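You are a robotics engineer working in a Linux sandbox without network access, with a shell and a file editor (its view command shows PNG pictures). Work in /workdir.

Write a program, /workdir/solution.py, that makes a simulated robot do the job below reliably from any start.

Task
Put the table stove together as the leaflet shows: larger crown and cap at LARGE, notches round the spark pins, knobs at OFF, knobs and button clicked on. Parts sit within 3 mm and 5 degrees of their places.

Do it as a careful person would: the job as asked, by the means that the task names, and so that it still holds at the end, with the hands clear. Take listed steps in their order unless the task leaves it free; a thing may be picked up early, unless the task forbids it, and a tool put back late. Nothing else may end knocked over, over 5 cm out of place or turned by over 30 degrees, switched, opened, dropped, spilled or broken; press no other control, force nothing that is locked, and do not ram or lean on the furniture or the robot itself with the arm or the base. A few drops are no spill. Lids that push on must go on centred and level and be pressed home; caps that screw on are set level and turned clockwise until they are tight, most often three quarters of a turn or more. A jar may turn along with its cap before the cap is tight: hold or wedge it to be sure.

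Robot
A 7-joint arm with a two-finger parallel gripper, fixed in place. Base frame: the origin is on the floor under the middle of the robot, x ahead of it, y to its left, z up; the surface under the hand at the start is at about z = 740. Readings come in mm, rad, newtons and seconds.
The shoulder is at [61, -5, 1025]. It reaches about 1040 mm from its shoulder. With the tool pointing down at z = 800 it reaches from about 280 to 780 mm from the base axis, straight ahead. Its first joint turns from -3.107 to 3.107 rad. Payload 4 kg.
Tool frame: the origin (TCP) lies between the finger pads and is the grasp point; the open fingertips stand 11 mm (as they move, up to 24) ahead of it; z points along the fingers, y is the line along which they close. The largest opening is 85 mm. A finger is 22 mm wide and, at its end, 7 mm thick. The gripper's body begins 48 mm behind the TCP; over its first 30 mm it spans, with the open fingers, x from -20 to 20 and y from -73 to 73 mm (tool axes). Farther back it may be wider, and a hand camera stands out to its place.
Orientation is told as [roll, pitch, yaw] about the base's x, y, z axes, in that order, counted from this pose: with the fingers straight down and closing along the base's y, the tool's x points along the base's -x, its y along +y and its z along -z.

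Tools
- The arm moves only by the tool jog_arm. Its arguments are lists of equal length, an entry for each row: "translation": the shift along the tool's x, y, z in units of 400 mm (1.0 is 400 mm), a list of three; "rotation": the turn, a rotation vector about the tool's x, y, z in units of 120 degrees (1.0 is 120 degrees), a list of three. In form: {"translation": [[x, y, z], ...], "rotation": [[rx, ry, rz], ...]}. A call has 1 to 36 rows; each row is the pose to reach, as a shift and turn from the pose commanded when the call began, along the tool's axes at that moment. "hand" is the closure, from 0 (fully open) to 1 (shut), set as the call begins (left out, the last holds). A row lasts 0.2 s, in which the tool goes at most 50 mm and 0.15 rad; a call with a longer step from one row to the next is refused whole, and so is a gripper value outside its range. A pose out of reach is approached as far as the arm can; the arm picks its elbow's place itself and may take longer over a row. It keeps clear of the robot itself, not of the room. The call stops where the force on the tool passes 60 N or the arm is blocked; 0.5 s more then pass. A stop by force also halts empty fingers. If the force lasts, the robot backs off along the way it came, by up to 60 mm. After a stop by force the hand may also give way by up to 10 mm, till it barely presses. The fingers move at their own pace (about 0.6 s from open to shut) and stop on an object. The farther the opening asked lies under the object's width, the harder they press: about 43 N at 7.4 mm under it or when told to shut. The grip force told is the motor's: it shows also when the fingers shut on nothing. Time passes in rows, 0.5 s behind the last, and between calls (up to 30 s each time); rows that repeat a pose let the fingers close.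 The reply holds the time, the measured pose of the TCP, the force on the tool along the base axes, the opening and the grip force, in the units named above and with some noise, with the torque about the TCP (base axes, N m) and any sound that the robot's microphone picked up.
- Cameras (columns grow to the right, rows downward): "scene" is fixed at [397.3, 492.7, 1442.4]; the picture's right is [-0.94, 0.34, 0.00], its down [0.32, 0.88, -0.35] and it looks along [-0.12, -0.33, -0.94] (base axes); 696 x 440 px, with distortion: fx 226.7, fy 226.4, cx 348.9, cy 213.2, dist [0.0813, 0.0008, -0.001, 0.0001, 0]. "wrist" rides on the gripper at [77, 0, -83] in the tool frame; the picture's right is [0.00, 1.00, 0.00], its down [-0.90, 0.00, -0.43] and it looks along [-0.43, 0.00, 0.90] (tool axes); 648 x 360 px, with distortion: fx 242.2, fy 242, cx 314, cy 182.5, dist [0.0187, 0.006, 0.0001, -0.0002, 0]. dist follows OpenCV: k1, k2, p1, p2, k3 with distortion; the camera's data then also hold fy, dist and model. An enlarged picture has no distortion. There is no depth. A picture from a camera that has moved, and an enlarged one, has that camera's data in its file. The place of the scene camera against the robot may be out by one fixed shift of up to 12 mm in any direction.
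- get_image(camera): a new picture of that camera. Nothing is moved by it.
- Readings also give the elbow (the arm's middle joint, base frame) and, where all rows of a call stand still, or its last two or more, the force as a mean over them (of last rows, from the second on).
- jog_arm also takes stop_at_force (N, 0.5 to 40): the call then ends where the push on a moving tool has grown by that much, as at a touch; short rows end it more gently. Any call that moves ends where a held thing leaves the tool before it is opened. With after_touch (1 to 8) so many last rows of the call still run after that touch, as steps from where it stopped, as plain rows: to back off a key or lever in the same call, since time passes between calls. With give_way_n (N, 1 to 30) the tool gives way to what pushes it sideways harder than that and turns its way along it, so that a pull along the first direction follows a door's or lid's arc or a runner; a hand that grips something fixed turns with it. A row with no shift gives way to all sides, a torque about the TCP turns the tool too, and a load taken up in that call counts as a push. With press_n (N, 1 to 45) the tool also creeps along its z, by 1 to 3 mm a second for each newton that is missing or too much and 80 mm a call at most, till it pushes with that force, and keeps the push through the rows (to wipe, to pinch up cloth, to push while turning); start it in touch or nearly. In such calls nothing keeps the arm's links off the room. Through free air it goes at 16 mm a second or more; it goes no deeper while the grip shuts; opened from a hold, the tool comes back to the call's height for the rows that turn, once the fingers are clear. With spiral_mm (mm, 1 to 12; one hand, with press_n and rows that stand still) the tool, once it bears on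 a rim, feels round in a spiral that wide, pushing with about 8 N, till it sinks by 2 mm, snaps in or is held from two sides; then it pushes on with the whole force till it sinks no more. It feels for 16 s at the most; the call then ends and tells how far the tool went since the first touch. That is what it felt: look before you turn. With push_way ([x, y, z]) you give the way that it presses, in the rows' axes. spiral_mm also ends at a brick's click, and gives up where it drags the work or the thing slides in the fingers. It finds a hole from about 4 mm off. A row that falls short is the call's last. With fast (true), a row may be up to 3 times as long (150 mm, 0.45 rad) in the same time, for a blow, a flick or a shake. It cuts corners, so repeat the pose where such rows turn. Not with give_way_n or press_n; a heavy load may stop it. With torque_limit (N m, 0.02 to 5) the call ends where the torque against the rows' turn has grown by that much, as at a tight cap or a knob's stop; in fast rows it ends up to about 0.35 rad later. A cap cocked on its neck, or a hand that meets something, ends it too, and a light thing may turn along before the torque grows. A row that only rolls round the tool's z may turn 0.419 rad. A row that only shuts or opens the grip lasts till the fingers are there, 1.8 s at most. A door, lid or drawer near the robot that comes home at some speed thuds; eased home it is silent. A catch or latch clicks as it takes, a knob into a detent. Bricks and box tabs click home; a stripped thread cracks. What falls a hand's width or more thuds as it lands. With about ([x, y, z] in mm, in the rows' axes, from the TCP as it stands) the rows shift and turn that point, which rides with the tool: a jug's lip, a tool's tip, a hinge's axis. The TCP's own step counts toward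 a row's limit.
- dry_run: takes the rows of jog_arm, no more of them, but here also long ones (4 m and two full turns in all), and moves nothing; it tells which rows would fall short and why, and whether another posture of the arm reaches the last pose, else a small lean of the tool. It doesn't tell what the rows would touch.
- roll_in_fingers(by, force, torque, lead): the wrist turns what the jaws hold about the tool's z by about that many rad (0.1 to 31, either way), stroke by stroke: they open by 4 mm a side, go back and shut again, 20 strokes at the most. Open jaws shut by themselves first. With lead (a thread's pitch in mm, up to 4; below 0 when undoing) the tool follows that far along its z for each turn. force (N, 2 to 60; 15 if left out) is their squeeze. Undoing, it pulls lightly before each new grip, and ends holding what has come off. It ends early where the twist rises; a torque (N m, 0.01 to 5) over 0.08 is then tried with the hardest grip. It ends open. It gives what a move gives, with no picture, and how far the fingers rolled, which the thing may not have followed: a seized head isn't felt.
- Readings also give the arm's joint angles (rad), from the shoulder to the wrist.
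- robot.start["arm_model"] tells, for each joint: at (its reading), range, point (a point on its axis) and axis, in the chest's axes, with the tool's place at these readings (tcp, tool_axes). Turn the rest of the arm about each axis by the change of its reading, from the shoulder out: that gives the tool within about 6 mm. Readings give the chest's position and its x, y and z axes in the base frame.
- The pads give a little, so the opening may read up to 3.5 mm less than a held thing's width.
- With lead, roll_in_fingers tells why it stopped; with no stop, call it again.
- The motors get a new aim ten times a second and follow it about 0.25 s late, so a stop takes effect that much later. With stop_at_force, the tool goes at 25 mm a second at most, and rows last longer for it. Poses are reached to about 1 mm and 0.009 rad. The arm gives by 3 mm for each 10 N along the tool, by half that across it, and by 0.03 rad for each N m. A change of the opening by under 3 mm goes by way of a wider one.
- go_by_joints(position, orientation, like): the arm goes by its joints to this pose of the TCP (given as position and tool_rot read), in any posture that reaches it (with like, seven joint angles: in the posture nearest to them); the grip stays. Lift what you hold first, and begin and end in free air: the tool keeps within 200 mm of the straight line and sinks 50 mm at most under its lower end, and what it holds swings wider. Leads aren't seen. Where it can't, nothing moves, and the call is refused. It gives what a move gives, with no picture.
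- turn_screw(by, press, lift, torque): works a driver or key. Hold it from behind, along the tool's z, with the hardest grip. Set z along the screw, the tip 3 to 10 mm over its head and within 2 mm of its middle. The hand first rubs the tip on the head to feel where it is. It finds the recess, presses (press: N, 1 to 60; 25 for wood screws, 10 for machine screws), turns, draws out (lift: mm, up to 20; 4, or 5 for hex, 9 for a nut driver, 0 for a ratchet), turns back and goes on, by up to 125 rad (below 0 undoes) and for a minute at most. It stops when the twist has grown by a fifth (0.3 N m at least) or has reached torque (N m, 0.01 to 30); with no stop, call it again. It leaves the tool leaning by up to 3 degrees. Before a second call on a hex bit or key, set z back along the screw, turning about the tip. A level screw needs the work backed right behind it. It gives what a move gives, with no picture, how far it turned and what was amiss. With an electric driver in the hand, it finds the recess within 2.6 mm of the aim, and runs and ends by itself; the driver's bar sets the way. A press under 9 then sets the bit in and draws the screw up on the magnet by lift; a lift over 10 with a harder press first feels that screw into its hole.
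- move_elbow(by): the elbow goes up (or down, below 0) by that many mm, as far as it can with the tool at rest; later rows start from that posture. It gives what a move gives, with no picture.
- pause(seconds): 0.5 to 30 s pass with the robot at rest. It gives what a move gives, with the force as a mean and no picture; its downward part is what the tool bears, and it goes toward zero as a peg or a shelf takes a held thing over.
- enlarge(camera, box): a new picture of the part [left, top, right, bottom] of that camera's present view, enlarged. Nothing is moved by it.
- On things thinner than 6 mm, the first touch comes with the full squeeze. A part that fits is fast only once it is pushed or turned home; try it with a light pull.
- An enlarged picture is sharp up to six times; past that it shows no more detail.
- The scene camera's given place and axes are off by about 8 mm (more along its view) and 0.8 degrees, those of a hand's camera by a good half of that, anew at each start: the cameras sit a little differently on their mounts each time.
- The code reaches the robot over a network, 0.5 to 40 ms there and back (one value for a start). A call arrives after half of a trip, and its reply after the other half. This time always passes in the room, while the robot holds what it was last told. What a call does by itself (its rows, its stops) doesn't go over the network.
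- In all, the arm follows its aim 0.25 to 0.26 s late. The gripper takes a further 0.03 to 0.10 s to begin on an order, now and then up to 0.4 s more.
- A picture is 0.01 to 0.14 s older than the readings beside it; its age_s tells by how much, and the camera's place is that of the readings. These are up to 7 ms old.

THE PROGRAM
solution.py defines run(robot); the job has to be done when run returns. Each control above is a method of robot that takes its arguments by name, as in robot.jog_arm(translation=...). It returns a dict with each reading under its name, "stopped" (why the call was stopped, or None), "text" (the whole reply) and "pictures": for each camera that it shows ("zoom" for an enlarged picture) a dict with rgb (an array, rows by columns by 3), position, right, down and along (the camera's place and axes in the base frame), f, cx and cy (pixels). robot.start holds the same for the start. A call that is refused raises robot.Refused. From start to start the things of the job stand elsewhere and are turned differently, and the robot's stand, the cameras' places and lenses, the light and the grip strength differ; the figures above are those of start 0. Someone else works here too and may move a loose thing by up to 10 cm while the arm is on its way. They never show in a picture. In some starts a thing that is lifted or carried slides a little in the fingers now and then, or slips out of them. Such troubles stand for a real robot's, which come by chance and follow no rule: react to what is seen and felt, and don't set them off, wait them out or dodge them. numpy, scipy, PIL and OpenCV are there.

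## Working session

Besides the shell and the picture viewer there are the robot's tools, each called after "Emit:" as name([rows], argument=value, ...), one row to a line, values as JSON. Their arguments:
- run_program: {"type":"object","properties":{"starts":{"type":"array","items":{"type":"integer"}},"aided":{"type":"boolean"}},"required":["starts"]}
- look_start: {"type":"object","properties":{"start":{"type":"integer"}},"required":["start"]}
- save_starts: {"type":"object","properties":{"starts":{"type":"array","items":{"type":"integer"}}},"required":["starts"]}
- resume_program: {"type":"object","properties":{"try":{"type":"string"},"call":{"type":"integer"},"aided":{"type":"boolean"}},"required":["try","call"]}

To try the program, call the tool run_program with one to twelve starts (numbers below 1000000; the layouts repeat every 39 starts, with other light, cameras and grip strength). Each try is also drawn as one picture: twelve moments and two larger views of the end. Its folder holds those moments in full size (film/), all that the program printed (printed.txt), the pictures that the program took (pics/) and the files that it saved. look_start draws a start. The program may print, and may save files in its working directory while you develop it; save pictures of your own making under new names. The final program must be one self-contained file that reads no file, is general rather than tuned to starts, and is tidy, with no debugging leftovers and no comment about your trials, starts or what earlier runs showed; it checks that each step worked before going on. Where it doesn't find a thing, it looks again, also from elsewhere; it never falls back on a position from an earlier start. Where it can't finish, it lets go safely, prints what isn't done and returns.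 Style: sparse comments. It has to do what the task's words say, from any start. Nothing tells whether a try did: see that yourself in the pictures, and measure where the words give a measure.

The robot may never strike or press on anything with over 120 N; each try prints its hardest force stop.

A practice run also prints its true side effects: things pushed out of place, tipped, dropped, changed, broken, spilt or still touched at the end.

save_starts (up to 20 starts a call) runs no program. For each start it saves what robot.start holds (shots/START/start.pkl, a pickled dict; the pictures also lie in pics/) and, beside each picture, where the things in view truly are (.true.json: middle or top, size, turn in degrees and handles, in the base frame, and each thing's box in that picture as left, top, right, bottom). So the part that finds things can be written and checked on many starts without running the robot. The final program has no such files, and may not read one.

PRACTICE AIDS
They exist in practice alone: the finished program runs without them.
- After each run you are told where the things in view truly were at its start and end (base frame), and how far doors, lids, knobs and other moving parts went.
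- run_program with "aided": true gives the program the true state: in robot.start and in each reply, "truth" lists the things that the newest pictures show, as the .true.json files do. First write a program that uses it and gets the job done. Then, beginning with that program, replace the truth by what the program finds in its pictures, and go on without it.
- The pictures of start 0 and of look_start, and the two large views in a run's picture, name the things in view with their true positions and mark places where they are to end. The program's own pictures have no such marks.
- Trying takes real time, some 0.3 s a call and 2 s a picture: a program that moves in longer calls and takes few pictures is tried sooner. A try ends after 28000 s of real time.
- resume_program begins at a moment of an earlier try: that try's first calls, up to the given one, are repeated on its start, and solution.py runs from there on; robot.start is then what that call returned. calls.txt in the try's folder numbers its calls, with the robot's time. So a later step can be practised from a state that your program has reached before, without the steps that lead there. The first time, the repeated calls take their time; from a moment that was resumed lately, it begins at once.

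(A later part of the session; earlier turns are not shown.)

View /workdir/v/b.png

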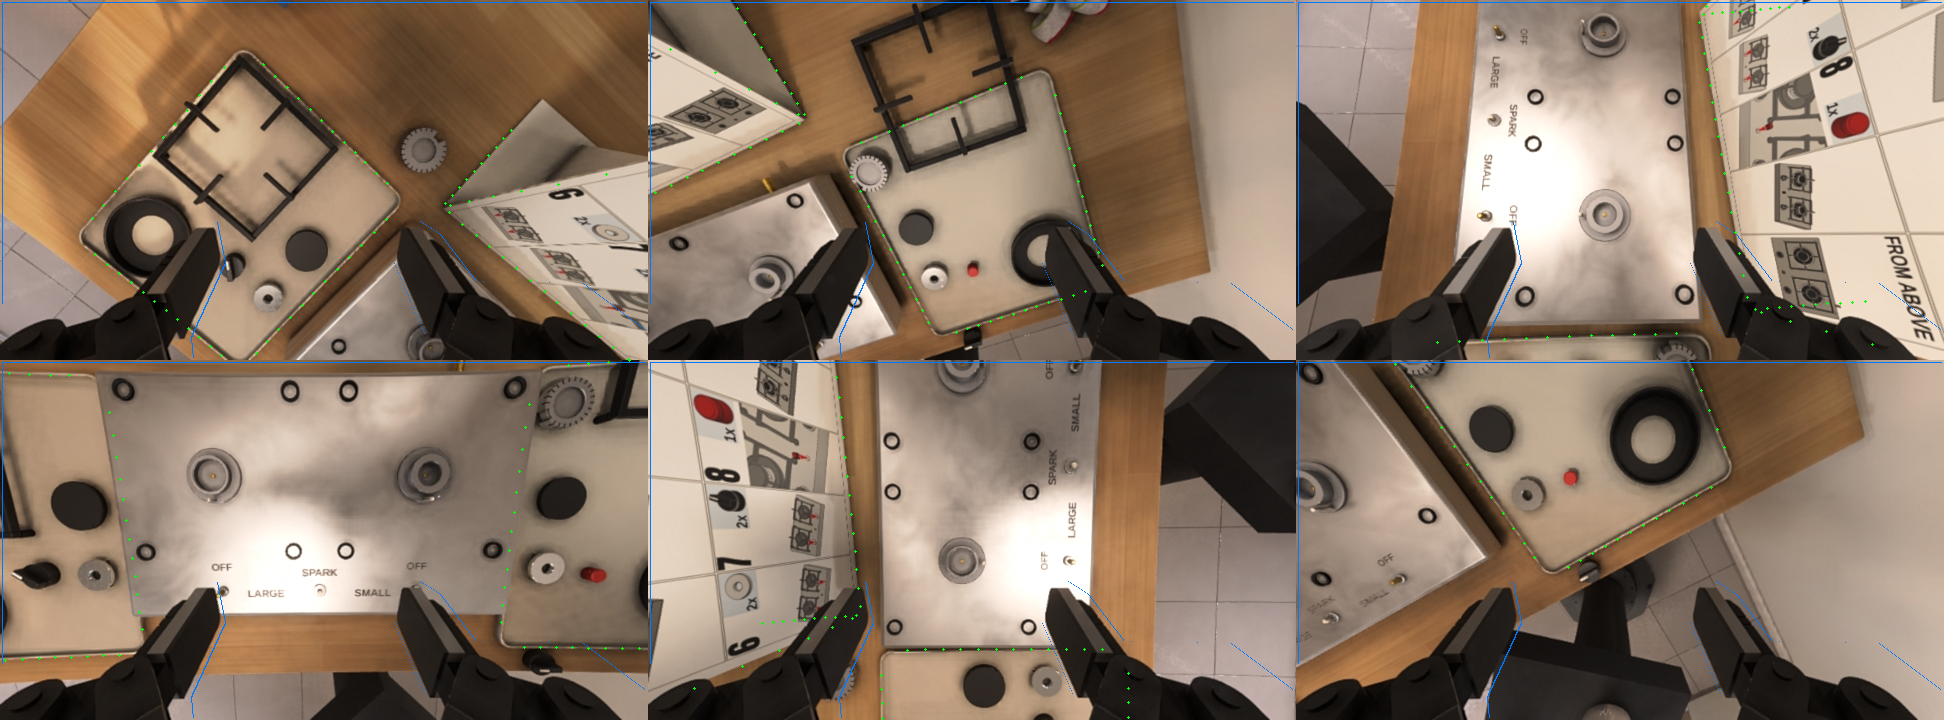

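```bash
cd /workdir; ls; cat src/a_arm.py
```

```text
ba1.py
base.py
data.py
dev.py
kin.py
mont.py
old
pics
runs
shots
solution.py
src
start0
t1.py
t2.py
t3.py
t4.py
t5.py
t6.py
t7.py
tab2.py
v
vis0.py
"""Puts the table stove together: drip pans, crowns, caps, pan supports, bezels, knobs, button.

Lengths are in mm and angles in rad. A pose is a 4 x 4 matrix in the base frame. A part's frame
lies in the middle of its underside; the stove's lies on its top plate, with y toward the back.
"""
import itertools
import math

import cv2
import numpy as np
from scipy.optimize import least_squares
from scipy.spatial.transform import Rotation


class Trouble(Exception):
    """A step did not go as planned."""


# ---------------------------------------------------------------- geometry

def wrap(angle, period=2 * math.pi):
    return (angle + period / 2) % period - period / 2


def length(vector):
    return float(np.linalg.norm(vector))


def shift(x=0.0, y=0.0, z=0.0):
    pose = np.eye(4)
    pose[:3, 3] = x, y, z
    return pose


def turn(x=0.0, y=0.0, z=0.0):
    pose = np.eye(4)
    pose[:3, :3] = cv2.Rodrigues(np.array([x, y, z], float))[0]
    return pose


def step(six):
    return shift(*six[:3]) @ turn(*six[3:6])


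def difference(a, b):
    """Shift and rotation vector that lead from pose a to pose b, in a's axes."""
    d = np.linalg.inv(a) @ b
    return np.r_[d[:3, 3], Rotation.from_matrix(d[:3, :3]).as_rotvec()]


def carry(pose, points):
    return np.asarray(points, float) @ pose[:3, :3].T + pose[:3, 3]


def local(pose, points):
    return (np.asarray(points, float) - pose[:3, 3]) @ pose[:3, :3]


def heading(pose):
    return math.atan2(pose[1, 0], pose[0, 0])


def lean(pose):
    return math.acos(np.clip(pose[2, 2], -1, 1))


def raised(pose, height):
    return shift(z=height) @ pose


def circle(radius, z, count=48):
    angles = np.arange(count) * 2 * math.pi / count
    return np.c_[radius * np.cos(angles), radius * np.sin(angles), np.full(count, float(z))]


def box(xs, ys, zs):
    return np.array(list(itertools.product(xs, ys, zs)), float)


# ---------------------------------------------------------------- arm

SHOULDER = np.array([60.0, 0.0, 1024.8])
UPPER_ARM, FOREARM, HAND = 420.8, 314.3, 309.6
NEAREST, FARTHEST = 253.0, 724.0
DOWN = turn(x=math.pi)
CAMERA = np.array([77.0, 0.0, -83.0])
FULL_OPENING = 85.0


def fingertip(opening):
    """How far the fingertips stand ahead of the TCP."""
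    return math.sqrt(57.15 ** 2 - (opening / 2 - 4.9) ** 2) - 32.04


def wrist_of(tool):
    return tool[:3, 3] - HAND * tool[:3, 2] - SHOULDER


def azimuth(point):
    return math.atan2(point[1] - SHOULDER[1], point[0] - SHOULDER[0])


def posture(tool):
    """Joint angles with the elbow up."""
    wrist = wrist_of(tool)
    span = length(wrist)
    swing = math.atan2(wrist[1], wrist[0])
    bend = math.acos(np.clip((span ** 2 - UPPER_ARM ** 2 - FOREARM ** 2) / (2 * UPPER_ARM * FOREARM), -1, 1))
    lift = math.acos(wrist[2] / span) - math.atan2(FOREARM * math.sin(bend), UPPER_ARM + FOREARM * math.cos(bend))
    m = turn(y=-lift - bend) @ turn(z=-swing) @ tool @ turn(z=math.pi)
    return np.array([swing, lift, 0.0, bend, -math.atan2(m[1, 2], m[0, 2]),
                     math.acos(np.clip(m[2, 2], -1, 1)), -math.atan2(m[2, 1], -m[2, 0])])


def reachable(tool):
    wrist = wrist_of(tool)
    if not NEAREST <= length(wrist) <= FARTHEST or length(wrist[:2]) < 120:
        return False
    q = posture(tool)
    return abs(q[4]) < 1.3 and 0.17 < q[5] < 1.97 and abs(q[6]) < 2.65


def within_reach(tool):
    """The pose, moved toward or away from the robot as far as the reach demands."""
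    wrist = wrist_of(tool)
    radius = length(wrist[:2])
    least = math.sqrt(max((NEAREST + 1) ** 2 - wrist[2] ** 2, 125 ** 2))
    most = math.sqrt((FARTHEST - 1) ** 2 - wrist[2] ** 2)
    return shift(*wrist[:2] * (np.clip(radius, least, most) / radius - 1)) @ tool


def spin_and_tilt(tool):
    """The tool's turn about the vertical, counted from outward, and its tilt in its own axes."""
    axis = np.cross([0, 0, -1], tool[:3, 2])
    tilt = axis / max(length(axis), 1e-9) * math.acos(np.clip(-tool[2, 2], -1, 1))
    plumb = turn(*-tilt) @ tool
    return wrap(heading(plumb) - azimuth(tool[:3, 3])), tilt @ plumb[:3, :3]


class Arm:
    """Moves the tool to poses in the base frame.

    Rows count from the commanded pose, which no reading tells and which the arm meets only to
    about a millimetre, so it is tracked here with a Kalman filter.
    """
    SCATTER = np.diag([0.6 ** 2] * 3 + [0.002 ** 2] * 3)

    def __init__(self, robot):
        self.robot = robot
        self.sounds = []
        self.read(robot.start)
        self.forget()

    def read(self, reply):
        self.pose = shift(*reply['position'])
        self.pose[:3, :3] = Rotation.from_euler('xyz', reply['tool_rot']).as_matrix() @ np.diag([-1, 1, -1])
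        self.joints = np.array(reply['joint angles'])
        self.opening = reply['opening']
        self.force = np.array(reply.get('mean force', reply['contact_force']))
        self.stopped = reply.get('stopped')
        self.short = 'out of reach' in reply['text']
        self.sounds += [word for word in str(reply.get('heard', '')).replace(',', ' ').split()]
        return reply

    def forget(self):
        self.aim, self.doubt = self.pose.copy(), self.SCATTER.copy()

    def track(self, aim):
        way = aim[:3, 3] - self.aim[:3, 3]
        moved = np.abs(difference(self.aim, aim)).max() > 1e-6
        self.aim = aim
        if not moved or length(self.force) > 8:
            return
        spread = np.eye(6)
        spread[:3, 3:] = np.cross(way, np.eye(3))
        self.doubt = spread @ self.doubt @ spread.T + self.SCATTER * (0.01 + length(way) / 1000)
        gain = self.doubt @ np.linalg.inv(self.doubt + self.SCATTER)
        error = difference(aim, self.pose).reshape(2, 3) @ aim[:3, :3].T
        change = gain @ error.ravel()
        self.aim = aim @ step((change.reshape(2, 3) @ aim[:3, :3]).ravel())
        self.doubt = self.doubt - gain @ self.doubt

    def follow(self, poses, **options):
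        """Runs through the poses; returns whether the last one was reached."""
        while poses:
            rows = np.array([difference(self.aim, pose) for pose in poses[:36]])
            rows /= [400] * 3 + [math.radians(120)] * 3
            count = max(1, np.cumprod(np.abs(rows).max(1) < 0.99).sum())
            self.read(self.robot.jog_arm(translation=rows[:count, :3].tolist(),
                                         rotation=rows[:count, 3:].tolist(), **options))
            if self.stopped or self.short or 'press_n' in options:
                self.forget()
                return False
            self.track(poses[count - 1])
            poses = poses[count:]
        return True

    def line(self, goal, pace=35.0, rest=0, **options):
        way = difference(self.aim, goal)
        count = max(1, math.ceil(length(way[:3]) / pace), math.ceil(length(way[3:]) / 0.12))
        poses = [self.aim @ step(way * k / count) for k in range(1, count + 1)]
        return self.follow(poses + poses[-1:] * rest, **options)

    def sweep(self, goals):
        """Goes through free air by way of the goals, never turning the wrist through its stop."""
        poses, start = [], self.aim
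        spin, tilt = spin_and_tilt(start)
        spin = self.joints[6] + wrap(spin - self.joints[6])
        for goal in goals:
            goal_spin, goal_tilt = spin_and_tilt(goal)
            for t in np.linspace(0, 1, 120):
                point = start[:3, 3] * (1 - t) + goal[:3, 3] * t
                facing = azimuth(point) + spin * (1 - t) + goal_spin * t
                poses.append(within_reach(shift(*point) @ turn(z=facing) @ DOWN
                                          @ turn(*tilt * (1 - t) + goal_tilt * t)))
            start, spin, tilt = goal, goal_spin, goal_tilt
        rows = [self.aim]
        for pose, following in zip(poses, poses[1:]):
            way = difference(rows[-1], following)
            if length(way[:3]) > 36 or length(way[3:]) > 0.12:
                rows.append(pose)
        if not self.follow(rows[1:] + poses[-1:] * 2):
            raise Trouble(f'the arm was stopped on its way: {self.stopped or "out of reach"}')

    def settle(self, goal):
        """Goes to the goal by the joints, into the posture with the elbow up."""
        angles = Rotation.from_matrix(goal[:3, :3] @ np.diag([-1, 1, -1])).as_euler('xyz')
        self.read(self.robot.go_by_joints(position=goal[:3, 3].tolist(), orientation=angles.tolist(),
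                                          like=posture(goal).tolist()))
        self.forget()

    def grip(self, opening):
        self.follow([self.aim] * 4, hand=float(np.clip(1 - opening / FULL_OPENING, 0, 1)))
```

```bash
cd /workdir; cat src/b_view.py
```

```text
# ---------------------------------------------------------------- pictures

def finger_solids(opening):
    """Convex pieces of the two fingers in the tool frame."""
    y, z = opening / 2, fingertip(opening)
    pieces = [np.r_[box((-11, 11), (y, y + 7), (z, z - 38)), box((-8, 8), (y + 14,), (z - 5, z - 38))],
              np.r_[box((-11, 11), (y, y + 14), (z - 36,)), box((-20, 20), (y - 2, y + 32), (z - 42, z - 60))],
              np.r_[box((-20, 20), (y - 2, y + 32), (z - 58,)), box((-20, 20), (0, 73), (-60, -85))]]
    return [piece * [1, side, 1] for piece in pieces for side in (1, -1)]


class View:
    """A picture of the wrist camera, with the camera's pose corrected by its mounting error."""

    def __init__(self, picture, mount, tool, opening):
        self.rgb = np.ascontiguousarray(picture['rgb'])
        self.grey = cv2.GaussianBlur(self.rgb[..., 1].astype(np.float32), (0, 0), 0.7)
        u, _, v = np.linalg.svd(np.array([picture['right'], picture['down'], picture['along']], float).T)
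        self.given = shift(*picture['position'])
        self.given[:3, :3] = u @ v
        self.focal = np.array([picture['f'], picture.get('fy', picture['f'])])
        self.centre = np.array([picture['cx'], picture['cy']]) - 0.5
        self.distortion = picture.get('dist')
        self.size = np.array(self.grey.shape[::-1])
        self.tool, self.opening = tool, opening
        self.remount(mount)

    def remount(self, mount):
        self.camera = self.given @ step(mount)
        self.eye = self.camera[:3, 3]
        self.clear = np.zeros(self.grey.shape, np.uint8)
        self.clear[2:-2, 2:-2] = 1
        for piece in finger_solids(self.opening):
            self.hide(carry(self.tool, piece + 0.7 * np.sign(piece - piece.mean(0))))

    def hide(self, solid):
        hull = cv2.convexHull(np.clip(self.project(solid), -2e4, 2e4).astype(np.int32))
        cv2.fillConvexPoly(self.clear, hull, 0)

    def project(self, points, camera=None):
        d = local(self.camera if camera is None else camera, points)
        xy = d[..., :2] / np.maximum(d[..., 2:], 1.0)
        if self.distortion is not None:
            k1, k2, p1, p2 = self.distortion[:4]
            x, y = xy[..., 0], xy[..., 1]
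            r2 = np.minimum(x * x + y * y, 4.0)
            grow = 1 + k1 * r2 + k2 * r2 * r2 + 2 * p1 * y + 2 * p2 * x
            xy = np.stack([x * grow + p2 * r2, y * grow + p1 * r2], -1)
        return xy * self.focal + self.centre

    def scale(self, point):
        """Pixels for a millimetre at the point."""
        return self.focal[0] / max(local(self.camera, point)[2], 1.0)

    def pick(self, image, pixels):
        flat = np.clip(pixels, -9, 9e3).astype(np.float32).reshape(-1, pixels.shape[-2], 2)
        return cv2.remap(image, flat, None, cv2.INTER_LINEAR).reshape(pixels.shape[:-1] + image.shape[2:])

    def sees(self, pixels):
        return self.pick(self.clear, pixels) > 0

    def slopes(self, pixels, across, span):
        """The brightness gradient on lines through the pixels; returns it and the offsets."""
        stride = max(0.5, span / 10)
        offsets = np.arange(-round(span / stride) - 2, round(span / stride) + 3) * stride
        profile = self.pick(self.grey, pixels[:, None] + offsets[:, None] * across[:, None])
        return (profile[:, 2:] - profile[:, :-2]) / (2 * stride), offsets[1:-1]


class Plan:
    """A view redrawn as seen from straight above, true to scale at one height."""

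    def __init__(self, view, middle, half, grain=1.5):
        self.view, self.grain = view, grain
        ticks = np.arange(-half, half + grain / 2, grain)
        x, y = np.meshgrid(ticks, ticks)
        self.points = np.stack([x, y, 0 * x], -1) + middle
        pixels = view.project(self.points)
        blur = 0.4 * grain * view.scale(np.asarray(middle))
        self.grey = view.pick(cv2.GaussianBlur(view.grey, (0, 0), blur), pixels)
        self.clear = cv2.erode(view.sees(pixels).astype(np.uint8), np.ones((3, 3)))

    def gradient(self):
        """The direction of the brightness gradient as a complex number, fading where it is weak."""
        soft = cv2.GaussianBlur(np.log(self.grey + 25), (0, 0), 1.0)
        field = (np.gradient(soft, axis=1) + 1j * np.gradient(soft, axis=0)) * self.clear
        return field / np.sqrt(np.abs(field) ** 2 + 0.04 ** 2)

    def match(self, field, points, directions):
        """For each place, how well the field agrees with the directions at the points around it."""
        cells = np.round(points[:, :2] / self.grain).astype(int)
        half = np.abs(cells).max()
        kernel = np.zeros((2 * half + 1, 2 * half + 1), complex)
        np.add.at(kernel, (cells[:, 1] + half, cells[:, 0] + half), directions / len(points))
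        return sum(cv2.filter2D(part(field).astype(np.float32), -1, part(kernel).astype(np.float32),
                                borderType=cv2.BORDER_CONSTANT) for part in (np.real, np.imag))

    def peaks(self, score, least, count, apart=12.0):
        size = 2 * int(apart / self.grain) + 1
        tops = np.argwhere((score >= cv2.dilate(score, np.ones((size, size)))) & (score > least))
        return sorted(map(tuple, tops), key=lambda cell: -score[cell])[:count]


class Shape:
    """What a thing looks like: convex solids that stand out dark, and lines drawn on it.

    A line is points, directions across it and a sign: 1 where it gets lighter along these
    directions, 0 where that depends on the light.
    """

    def __init__(self, solids=(), lines=()):
        self.solids, self.lines = list(solids), list(lines)
        self.corners = np.concatenate(self.solids + [line[0] for line in self.lines])

    def edges(self, view, pose):
        """Points on the edges in sight, their pixels, the directions across them and their signs."""
        found = []
        hulls = []
        for solid in self.solids:
            pixels = view.project(carry(pose, solid))
            order = cv2.convexHull(pixels.astype(np.float32), returnPoints=False)[:, 0]
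            corners, flat = solid[order], pixels[order]
            sides = np.roll(flat, -1, 0) - flat
            spans = np.maximum(np.linalg.norm(sides, axis=1), 1e-6)
            outward = sides[:, ::-1] * [1, -1] / spans[:, None]
            hulls.append((outward, (outward * flat).sum(1)))
            count = int(np.clip(spans.sum() / 3, 24, 400 / (1 + len(self.solids) // 3)))
            along = np.interp((np.arange(count) + 0.5) / count * spans.sum(),
                              np.r_[0, spans.cumsum()], np.arange(len(spans) + 1))
            i, t = along.astype(int), (along % 1)[:, None]
            found.append([corners[i] * (1 - t) + np.roll(corners, -1, 0)[i] * t, outward[i], np.ones(count)])
        for k, entry in enumerate(found if len(found) > 1 else ()):
            pixels = view.project(carry(pose, entry[0]))
            bare = np.all([(pixels @ outward.T - offset).max(1) > 1.5
                           for j, (outward, offset) in enumerate(hulls) if j != k], 0)
            found[k] = [column[bare] for column in entry]
        for points, across, sign in self.lines:
            tangent = np.cross([0, 0, 1], across)
            pixels = view.project(carry(pose, np.stack([points, points + 0.1 * tangent, points + 0.1 * across])))
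            normal = (pixels[1] - pixels[0])[:, ::-1] * [1, -1]
            normal *= np.sign((normal * (pixels[2] - pixels[0])).sum(1))[:, None]
            normal /= np.maximum(np.linalg.norm(normal, axis=1), 1e-9)[:, None]
            found.append([points, normal, np.full(len(points), sign)])
        points, across, signs = (np.concatenate(column) for column in zip(*found))
        pixels = view.project(carry(pose, points))
        seen = view.sees(pixels + 2 * across) & view.sees(pixels - 2 * across)
        return points[seen], pixels[seen], across[seen], signs[seen], seen.mean()


def ring_line(radius, z, sign, count=48, gap=0.0):
    points = circle(radius, z, count)
    points = points[np.abs(np.arctan2(points[:, 1], points[:, 0])) >= gap]
    return points, points * [1, 1, 0] / radius, sign


def straight_line(start, end, across, count):
    t = (np.arange(count)[:, None] + 0.5) / count
    return np.array(start) * (1 - t) + np.array(end) * t, np.tile(np.array(across, float), (count, 1)), 1


def edge_offsets(view, pixels, across, signs, span):
    """How far the picture's edges lie from the pixels, and how distinct they are (0 to 1)."""
    slopes, offsets = view.slopes(pixels, across, span)
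    slopes = np.where(signs[:, None] == 0, np.abs(slopes), slopes * signs[:, None])
    middle = slopes[:, 1:-1]
    crests = np.where((middle >= slopes[:, :-2]) & (middle >= slopes[:, 2:]), middle, 0)
    i = (crests * (1 - 0.5 * (offsets[1:-1] / offsets[-1]) ** 2)).argmax(1)
    k = np.arange(len(i))
    before, best, after = slopes[k, i], slopes[k, i + 1], slopes[k, i + 2]
    fine = np.clip(0.5 * (before - after) / np.minimum(before - 2 * best + after, -1e-6), -0.5, 0.5)
    return offsets[i + 1] + fine * (offsets[1] - offsets[0]), np.clip((crests[k, i] - 1.5) / 4, 0, 1)


class Fit:
    """The pose at which a shape's edges lie on those in the views.

    slack tells how far the pose may be from the guess, as shifts and turns in its own axes. Dark
    outlines look a little larger or smaller than they are, by swell pixels.
    """

    def __init__(self, shape, guess, views, slack, search=4.0, swell=None):
        state = np.zeros(7)
        state[6] = swell or 0.0
        weights = 1 / np.r_[np.maximum(slack, 1e-5), 0.4 if swell is None else 1e-4] ** 2
        prior = state.copy()
        self.score = self.sight = 0.0
        for reach in (1.0, 1.0, 0.6, 0.35, 0.2, 0.0, 0.0):
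            self.pose = guess @ step(state)
            normal, pull = np.diag(weights), weights * (prior - state)
            rows, scores, sights = [], [], []
            for view in views:
                points, pixels, across, signs, sight = shape.edges(view, self.pose)
                sights.append(sight)
                if len(points) < 8:
                    continue
                scale = view.scale(self.pose[:3, 3])
                span = max(reach * search * scale, 1.5, 0.5 * scale)
                offsets, distinct = edge_offsets(view, pixels, across, signs, span)
                nudges = np.diag([0.01] * 3 + [1e-4] * 3 + [0])[:6]
                moved = view.project(np.stack([carry(guess @ step(state + nudge), points) for nudge in nudges]))
                jacobian = np.c_[((moved - pixels) * across).sum(2).T / nudges.diagonal(), signs]
                rows.append((jacobian, offsets - state[6] * signs, distinct, span))
            if not rows:
                self.score = 0.0
                break
            change = np.zeros(7)
            for narrow in (1.2, 0.8, 0.55, 0.55):
                a, b, scores = normal.copy(), pull.copy(), []
                for jacobian, offsets, distinct, span in rows:
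                    miss = offsets - jacobian @ change
                    trust = distinct * np.clip(1 - (miss / (narrow * span)) ** 2, 0, 1) ** 2
                    scores.append(np.mean(distinct * (np.abs(miss) < 0.45 * span)))
                    trust *= min(1.0, 60 / len(trust)) / (0.25 * span) ** 2
                    a += jacobian.T @ (jacobian * trust[:, None])
                    b += jacobian.T @ (offsets * trust)
                change = np.linalg.solve(a, b)
            state += change
            self.scores, self.score, self.sight = scores, float(np.mean(scores)), max(sights)
        self.pose, self.swell, self.change = guess @ step(state), state[6], state[:6]


class Eye:
    """The wrist camera."""
    RAY = 0.17      # the line of sight that is used, off the tool's z: clear of the fingers

    def __init__(self, arm):
        self.arm = arm
        self.mount = np.zeros(6)
        picture = arm.robot.start['pictures']['wrist']
        self.wide = View(picture, self.mount, arm.pose, arm.opening)
        self.in_tool = np.linalg.inv(arm.pose) @ self.wide.given

    def picture(self, points=None, margin=10.0):
        """A new picture, enlarged around the points if there are any."""
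        if points is None:
            picture = self.arm.robot.get_image(camera='wrist')['pictures']['wrist']
        else:
            camera = self.arm.pose @ self.in_tool @ step(self.mount)
            pixels = self.wide.project(points, camera)
            border = margin * self.wide.focal[0] / length(points.mean(0) - camera[:3, 3])
            size = np.clip(np.ptp(pixels, axis=0) + 2 * border, self.wide.size / 6, self.wide.size)
            corner = np.clip((pixels.min(0) + pixels.max(0) - size) / 2, 0, self.wide.size - size)
            frame = [int(value) for value in np.r_[corner, corner + size]]
            picture = self.arm.robot.enlarge(camera='wrist', box=frame)['pictures']['zoom']
        given = View(picture, self.mount, self.arm.pose, self.arm.opening).given
        return View(picture, self.mount, given @ np.linalg.inv(self.in_tool), self.arm.opening)

    def viewpoints(self, target, distance, facing=None, slant=0.0):
        """Tool poses in reach that show the target, as nearly at this slant as can be."""
        facing = azimuth(target) if facing is None else facing
        for extra in sorted(np.arange(-0.8, 0.81, 0.08), key=abs):
            tool = turn(z=facing) @ DOWN @ turn(y=self.RAY + slant + extra)
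            ray = np.array([-math.sin(self.RAY), 0, math.cos(self.RAY)])
            tool[:3, 3] = target - carry(tool, CAMERA + distance * ray)
            if reachable(tool):
                yield tool
```

```bash
cd /workdir; cat src/c_stove.py src/d_parts.py src/e_world.py src/x_log.py src/x_collect.py
```

```text
# ---------------------------------------------------------------- the stove

STOVE_HEIGHT = 54.6
FOOT_RINGS = box((-191, -29, 29, 191), (-61, 101), (0,))
RING = Shape([np.r_[circle(9.5, 0), circle(9.5, 4)]])


def ring_places(view, middle):
    """Where the view shows something like the black rings for the supports' feet."""
    plan = Plan(view, middle + [0, 0, 2], 520)
    outer, inner = circle(10, 0), circle(5.5, 0)
    outward = np.exp(1j * np.arctan2(outer[:, 1], outer[:, 0]))
    field = plan.gradient()
    score = np.minimum(plan.match(field, outer, outward), plan.match(field, inner, -outward))
    return np.array([plan.points[cell] - [0, 0, 2] for cell in plan.peaks(score, 0.45, 24)]).reshape(-1, 3)


def stove_from_rings(places):
    """The stove's pose that explains most places, at least five, and these places by their rings."""
    best, most = (None, []), 4.0
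    for a, b in itertools.permutations(places, 2):
        for i, j in itertools.combinations(FOOT_RINGS, 2):
            scale = length(b - a) / length(j - i)
            if length(j - i) < 100 or abs(scale - 1) > 0.08:
                continue
            facing = math.atan2(*(b - a)[1::-1]) - math.atan2(*(j - i)[1::-1])
            pose = shift(*(a + b) / 2) @ turn(z=facing) @ shift(*-scale * (i + j) / 2)
            misses = np.linalg.norm(carry(pose, scale * FOOT_RINGS)[:, None] - places, axis=2)
            count = np.sum((misses.min(1) < 8) * (1 - misses.min(1) / 100))
            if count > most and pose[:2, 1] @ (pose[:2, 3] - SHOULDER[:2]) > 0:
                pairs = [(ring, places[row.argmin()]) for ring, row in zip(FOOT_RINGS, misses) if row.min() < 8]
                best, most = (pose, pairs), count
    return best


def ring_sightings(view, pairs):
    """For each ring that shows near its place: the view, its middle on the stove and its pixel."""
    fits = [(ring, Fit(RING, shift(*place), [view], [4, 4, 0, 0, 0, 0], 3.5)) for ring, place in pairs]
    return [(view, ring + [0, 0, 2], view.project(carry(fit.pose, [0, 0, 2])))
            for ring, fit in fits if fit.score > 0.85 and fit.sight > 0.95]


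def calibrate(views, stove):
    """The camera's mounting error and the stove's pose from the rings in the views, or None."""
    def placed(x):
        return stove @ shift(*x[6:9]) @ turn(z=x[9])

    def misses(x):
        mount, pose = step(x), placed(x)
        return np.concatenate([view.project(carry(pose, point), view.given @ mount) - pixel
                               for view, point, pixel in sightings])

    x = np.zeros(10)
    matches = [stove_from_rings(ring_places(view, stove[:3, 3]))[1] for view in views]
    for _ in range(2):
        sightings = [entry for view, pairs in zip(views, matches) for entry in ring_sightings(view, pairs)]
        if len(sightings) < 18:
            return None
        x = least_squares(misses, x, loss='soft_l1', f_scale=0.3, x_scale=[1] * 3 + [0.003] * 3 + [1] * 3 + [0.003]).x
        for view in views:
            view.remount(x[:6])
        matches = [list(zip(FOOT_RINGS, carry(placed(x), FOOT_RINGS)))] * len(views)
    return (x[:6], placed(x)) if np.median(np.abs(misses(x))) < 0.3 else None


# ---------------------------------------------------------------- the parts

def lathe(*profile, count=72):
    return np.concatenate([circle(radius, z, count) for radius, z in profile])


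def quarters(points):
    return [carry(turn(z=k * math.pi / 2), points) for k in range(4)]


def polar(radii, degrees, z):
    return np.array([[r * math.cos(a), r * math.sin(a), z] for r in radii for a in np.radians(degrees)])


def joined(lines):
    return tuple(np.concatenate([line[k] for line in lines]) for k in (0, 1)) + (lines[0][2],)


def turned_line(line, angle):
    return carry(turn(z=angle), line[0]), carry(turn(z=angle), line[1]), line[2]


class Kind:
    """A kind of part. Its outline finds it from afar, its shape measures it from near."""
    period = 0.0            # the turn after which it looks the same; 0 if round
    contrast = 1.6          # how much lighter than its dark points its light points are at least
    grain = 1.5

    def tone(self, view, pose):
        light, dark = (view.project(carry(pose, points)) for points in (self.light, self.dark))
        light, dark = (view.pick(view.grey, pixels)[view.sees(pixels)] for pixels in (light, dark))
        return (np.median(light) + 10) / (np.median(dark) + 10) if len(light) and len(dark) else 0.0

    def turned_as_seen(self, view, pose):
        return pose

    def guesses(self, view, middle, half, count):
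        """Poses near the middle, at its height, where the view shows something like the outline."""
        level = self.outline[0][0, 2]
        plan = Plan(view, middle + [0, 0, level], half, self.grain)
        field = plan.gradient()
        angles = np.arange(0, self.period, 0.06) if self.period < math.pi and self.period else [0.0]
        scores = []
        for angle in angles:
            points, across, sign = turned_line(self.outline, angle)
            directions = across[:, 0] + 1j * across[:, 1]
            scores.append(plan.match(field, points, directions * sign) if sign else
                          plan.match(field ** 2 / (np.abs(field) + 1e-6), points, directions ** 2))
        return [shift(*plan.points[cell] - [0, 0, level]) @ turn(z=angles[np.argmax([s[cell] for s in scores])])
                for cell in plan.peaks(np.max(scores, 0), 0.25, count)]

    def recognise(self, view, guess, search=4.0):
        """The fit of this kind near the guess in one view, with its score 0 if it looks wrong."""
        fit = Fit(self.rough, guess, [view], [4, 4, 1.5, 0.03, 0.03, 0.06], search)
        if fit.score > 0.3:
            fit = Fit(self.shape, self.turned_as_seen(view, fit.pose), [view], [1, 1, 2, 0.05, 0.05, 0.05], 1.5)
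        if fit.sight < 0.5 or self.tone(view, fit.pose) < self.contrast:
            fit.score = 0.0
        return fit


class Pan(Kind):
    name, radius, height = 'drip pan', 57.0, 14.0
    shape = rough = Shape([lathe((53.3, 0), (56.9, 13.7))], [ring_line(28.8, 0.7, -1, 96)])
    outline = ring_line(56.9, 13, 1, 96)
    dark, light = lathe((37, 2), (46, 2), count=12), lathe((8, 0), (18, 0), count=8)


class Crown(Kind):
    period, height, contrast = 2 * math.pi, 20.0, 1.15
    SLOTS = np.arange(30, 331, 15)

    def __init__(self, size, radius):
        self.name, self.radius = f'{size} crown', radius
        sides = [straight_line((radius - 3.3, 0.75 * s, 20), (radius - 0.5, 0.75 * s, 20), (0, s, 0), 3) for s in (1, -1)]
        slots = sides + [straight_line((radius - 4, -0.3, 20), (radius - 4, 0.3, 20), (-1, 0, 0), 1)]
        self.outline = joined([ring_line(radius, 20, 0, 64), ring_line(16, 20, 0, 32)])
        self.rough = Shape(lines=[self.outline])
        self.shape = Shape(lines=[joined([turned_line(line, a) for a in np.radians(self.SLOTS) for line in slots]),
                                  ring_line(radius, 20, 0, 72, gap=0.3), ring_line(16.5, 20, 0, 36)])
        self.dark, self.light = polar([radius - 2], self.SLOTS, 20), polar([radius - 2], self.SLOTS + 7.5, 20)

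    def turned_as_seen(self, view, pose):
        pixels = view.project(carry(pose, polar(self.radius - np.arange(1.2, 3.3), np.arange(360), 20)))
        ring = np.log(view.pick(view.grey, pixels).reshape(-1, 360).mean(0) + 10)
        slot = np.minimum(np.roll(ring, 6), np.roll(ring, -6)) - ring
        slot = np.clip(slot, 0, np.percentile(slot, 85))
        votes = sum(np.roll(slot, -angle) for angle in self.SLOTS)
        return pose @ turn(z=math.radians(np.argmax(votes + np.roll(votes, 1) + np.roll(votes, -1))))


class Cap(Kind):
    height = 11.2

    def __init__(self, size, radius):
        self.name, self.radius = f'{size} cap', radius
        self.shape = self.rough = Shape([lathe((radius, 4.5), (radius, 10.2), (radius - 1, 11.2))])
        self.outline = ring_line(radius, 9, 1, 64)
        self.dark, self.light = lathe((8, 11), (20, 11), count=12), circle(radius + 9, 8, 24)


class Support(Kind):
    name, radius, height, period, grain = 'pan support', 120.0, 46.1, math.pi / 2, 2.5
    shape = rough = Shape(quarters(box((77.3, 84.7), (-84, 84), (14.6, 23.1)))
                          + quarters(box((37.5, 84.5), (-2.7, 2.7), (38.8, 46.1)))
                          + quarters(box((77.3, 84.5), (-2.7, 2.7), (23.1, 38.8)))
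                          + quarters(lathe((4.7, 0), (4.7, 15), count=12) + [81, 81, 0]))
    outline = joined([turned_line(straight_line((81 + 5 * s, -75, 19), (81 + 5 * s, 75, 19), (s, 0, 0), 30), a)
                      for s in (1, -1) for a in np.arange(4) * math.pi / 2])
    dark = np.concatenate(quarters(box((81,), (-60, -30, 30, 60), (19,))))
    light = np.concatenate(quarters(box((64, 98), (-45, 45), (19,))))


class Bezel(Kind):
    name, radius, height, contrast = 'knob bezel', 20.3, 4.8, 0.0
    outline = joined([ring_line(20.25, 4.8, 0, 72), ring_line(7.3, 4.8, 0, 32)])
    shape = rough = Shape(lines=[ring_line(20.25, 4.8, 0, 96), ring_line(7.55, 4.8, 0, 36)])
    dark = light = circle(14, 4.8, 8)


class Knob(Kind):
    name, radius, height, period = 'knob', 16.5, 25.0, 2 * math.pi
    rough = Shape([lathe((16.5, 0), (16.5, 13.4), (15.5, 14.4))])
    shape = Shape(rough.solids + [box((-15.2, 15.2), (-3.5, 3.5), (14, 24.6))],
                  [joined([straight_line((3.6, 1.35 * s, 25.2), (14, 1.35 * s, 25.2), (0, -s, 0), 20) for s in (1, -1)]
                          + [straight_line((x, -1, 25.2), (x, 1, 25.2), (s, 0, 0), 4) for x, s in ((2.95, 1), (14.6, -1))])])
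    outline = ring_line(16.5, 12, 1, 48)
    dark, light = polar([10], range(60, 301, 30), 14), polar(range(5, 14, 2), [0], 25)

    def turned_as_seen(self, view, pose):
        def tones(degrees):
            points = polar(range(5, 14, 2), np.arange(0, 360, 2) + degrees, 25)
            return view.pick(view.grey, view.project(carry(pose, points))).reshape(-1, 180)
        mark = np.median(tones(0) - np.maximum(tones(25), tones(-25)), 0)
        return pose @ turn(z=math.radians(2 * np.argmax(sum(np.roll(mark, k) for k in range(-3, 4)))))


class Button(Kind):
    name, radius, height, contrast = 'spark button', 9.0, 13.6, 1.9
    shape = rough = Shape([lathe((9, 0), (9, 12.3), (7.7, 13.6))])
    outline = ring_line(9, 10, 1, 32)

    def tone(self, view, pose):
        colours = view.pick(view.rgb, view.project(carry(pose, lathe((4, 13.6), (8.2, 12), count=12)))) + 10.0
        return np.percentile(colours[:, 0] / colours[:, 1:].max(1), 70)


PAN, SUPPORT, BEZEL, KNOB, BUTTON = Pan(), Support(), Bezel(), Knob(), Button()
CROWNS = {'large': Crown('large', 29.0), 'small': Crown('small', 25.0)}
CAPS = {'large': Cap('large', 30.0), 'small': Cap('small', 26.0)}
KINDS = [PAN, *CROWNS.values(), *CAPS.values(), SUPPORT, BEZEL, KNOB, BUTTON]


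# ---------------------------------------------------------------- the table and what stands on it

TRAY_FLOOR, TRAY_RIM = 3.7, 11.0
TRAY_EDGE = joined([straight_line((150 * s, -150, 9), (150 * s, 150, 9), (s, 0, 0), 12) for s in (1, -1)]
                   + [straight_line((-125, 175 * s, 9), (125, 175 * s, 9), (0, s, 0), 12) for s in (1, -1)])
LEAFLET_EDGE = joined([straight_line((210 * s, -96, 0), (210 * s, y, z), (s, 0, 0), 10)
                       for s in (1, -1) for y, z in ((38, 265), (50, 0))]
                      + [straight_line((-210, -96, 0), (210, -96, 0), (0, -1, 0), 16)])


def find_sheet(views, frame, edge, around, within):
    """The pose of a pale tray or leaflet, by its edge against the wood. Searches x, y and turn."""
    points, outward, _ = edge
    colours = [cv2.GaussianBlur(np.log(view.rgb + np.float32(12)), (0, 0), 0.8) for view in views]
    best, within = np.array(around, float), np.array(within, float)
    for pace, band in ((7.0, 8.0), (2.0, 3.5), (0.7, 2.0)):
        paces = np.array([pace, pace, pace / 250])
        ticks = [b + np.arange(-w, w + 1e-6, p) for b, w, p in zip(best, within, paces)]
        places = box(ticks[0], ticks[1], [0])
        scores = np.zeros((len(ticks[2]), len(places)))
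        for row, angle in zip(scores, ticks[2]):
            sides = carry(turn(z=angle), np.stack([points + band * outward, points - band * outward]))
            for view, colour in zip(views, colours):
                pixels = view.project(carry(frame, sides[:, None] + places[:, None]))
                brown = view.pick(colour[..., 0] - colour[..., 2], pixels)
                row += (np.clip(brown[0] - brown[1], -0.4, 0.4) * view.sees(pixels).all(0)).sum(1)
        k, i = np.unravel_index(scores.argmax(), scores.shape)
        best, within = np.r_[places[i, :2], ticks[2][k]], 1.5 * paces
    return frame @ shift(*best[:2]) @ turn(z=best[2]) if scores.max() > 4 else None

np.set_printoptions(precision=3, suppress=True, linewidth=170)
CALLS = [0]
def log_calls(robot):
    f = open('log.txt', 'w')
    def hook(name, fn):
        def g(**kw):
            CALLS[0] += 1
            r = fn(**kw)
            a = {k: (len(v) if k == 'translation' else v) for k, v in kw.items() if k not in ('rotation', 'like', 'orientation', 'position')}
            print(CALLS[0], name, a, *[r[k] for k in ('position', 'joint angles', 'contact_force', 'opening', 'heard') if k in r], r.get('stopped') or '',
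                  *[l for l in r['text'].split('\n') if 'reach' in l or 'short' in l or 'touch' in l or 'spiral' in l], file=f, flush=True)
            return r
        return g
    for name in ('jog_arm', 'get_image', 'enlarge', 'go_by_joints', 'move_elbow', 'pause', 'dry_run'):
        setattr(robot, name, hook(name, getattr(robot, name)))

import pickle, time
def run(robot):
    log_calls(robot)
    arm = Arm(robot); eye = Eye(arm)
    rec = []; truth = {}
    for name in ('get_image', 'enlarge'):
        def hook(f):
            def g(**kw):
                r = f(**kw)
                for t in r.get('truth', []): truth[(t['name'], tuple(t['centre']))] = t
                g.last = r; LAST[0] = r
                return r
            return g
        setattr(robot, name, hook(getattr(robot, name)))
    LAST = [None]
    def keep(tag, v):
        rec.append((tag, list(LAST[0]['pictures'].values())[0], v.tool, v.opening)); return v
    plate = 740 + STOVE_HEIGHT
    stove = None
    for k, az in enumerate((0.45, 0.0, 0.9, -0.5)):
        target = np.array([60 + 470 * math.cos(az), 470 * math.sin(az), plate])
        goal = next(eye.viewpoints(target, 380, slant=0.1))
        arm.settle(goal) if k == 0 else arm.sweep([goal])
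        v = keep('first', eye.picture())
        pl = ring_places(v, target); stove = stove_from_rings(pl)[0]
        print('first', az, len(pl), stove is not None)
        if stove is not None: break
    views = []
    back = heading(stove) + math.pi / 2
    for x, y, facing, slant in ((0, 40, 0, 0.1), (-130, 20, 1.57, 0), (-100, 20, 1.57, 0.6), (-110, 50, 0, -0.3), (110, 50, 0, 0.45), (100, 20, -1.57, 0.6), (130, 20, -1.57, 0)):
        goal = next(eye.viewpoints(carry(stove, [x, y, 0]), 280, back + facing, slant), None)
        if goal is None: print('no view', facing, slant); continue
        arm.sweep([goal])
        views.append(keep('cal', eye.picture()))
    eye.mount, stove = calibrate(views, stove)
    print('mount', eye.mount.round(4), stove[:3, 3].round(2), round(math.degrees(heading(stove)), 2))
    for x, y in ((-420, 130), (-400, -120), (0, -170), (400, -120), (420, 130)):
        goal = next(eye.viewpoints(carry(stove, [x, y, -STOVE_HEIGHT]), 350))
        arm.sweep([goal]); keep('survey', eye.picture())
    things = [t for t in truth.values() if 'size' in t and not any(w in t['name'] for w in ('tray', 'leaflet', 'cloth', 'stove'))]
    things.sort(key=lambda t: -local(stove, t['centre'])[0])
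    for t in things:
        c = np.array(t['centre']); s = np.array(t['size']) / 2
        pts = c + box((-s[0], s[0]), (-s[1], s[1]), (-s[2], s[2]))
        goal = next(eye.viewpoints(c, 240 if s[0] < 80 else 300))
        try:
            arm.sweep([raised(arm.aim, 20), goal]); keep(('wide', t), eye.picture()); keep(('top', t), eye.picture(pts))
            goal = next(eye.viewpoints(c, 240 if s[0] < 80 else 300, slant=0.5), None)
            arm.sweep([goal]); keep(('side', t), eye.picture(pts))
        except Trouble as e: print(e, t['name'], posture(goal).round(2), arm.joints)
    pickle.dump(dict(rec=rec, truth=list(truth.values()), mount=eye.mount, stove=stove), open('data.pkl', 'wb'))
    print('cpu', time.process_time())
```

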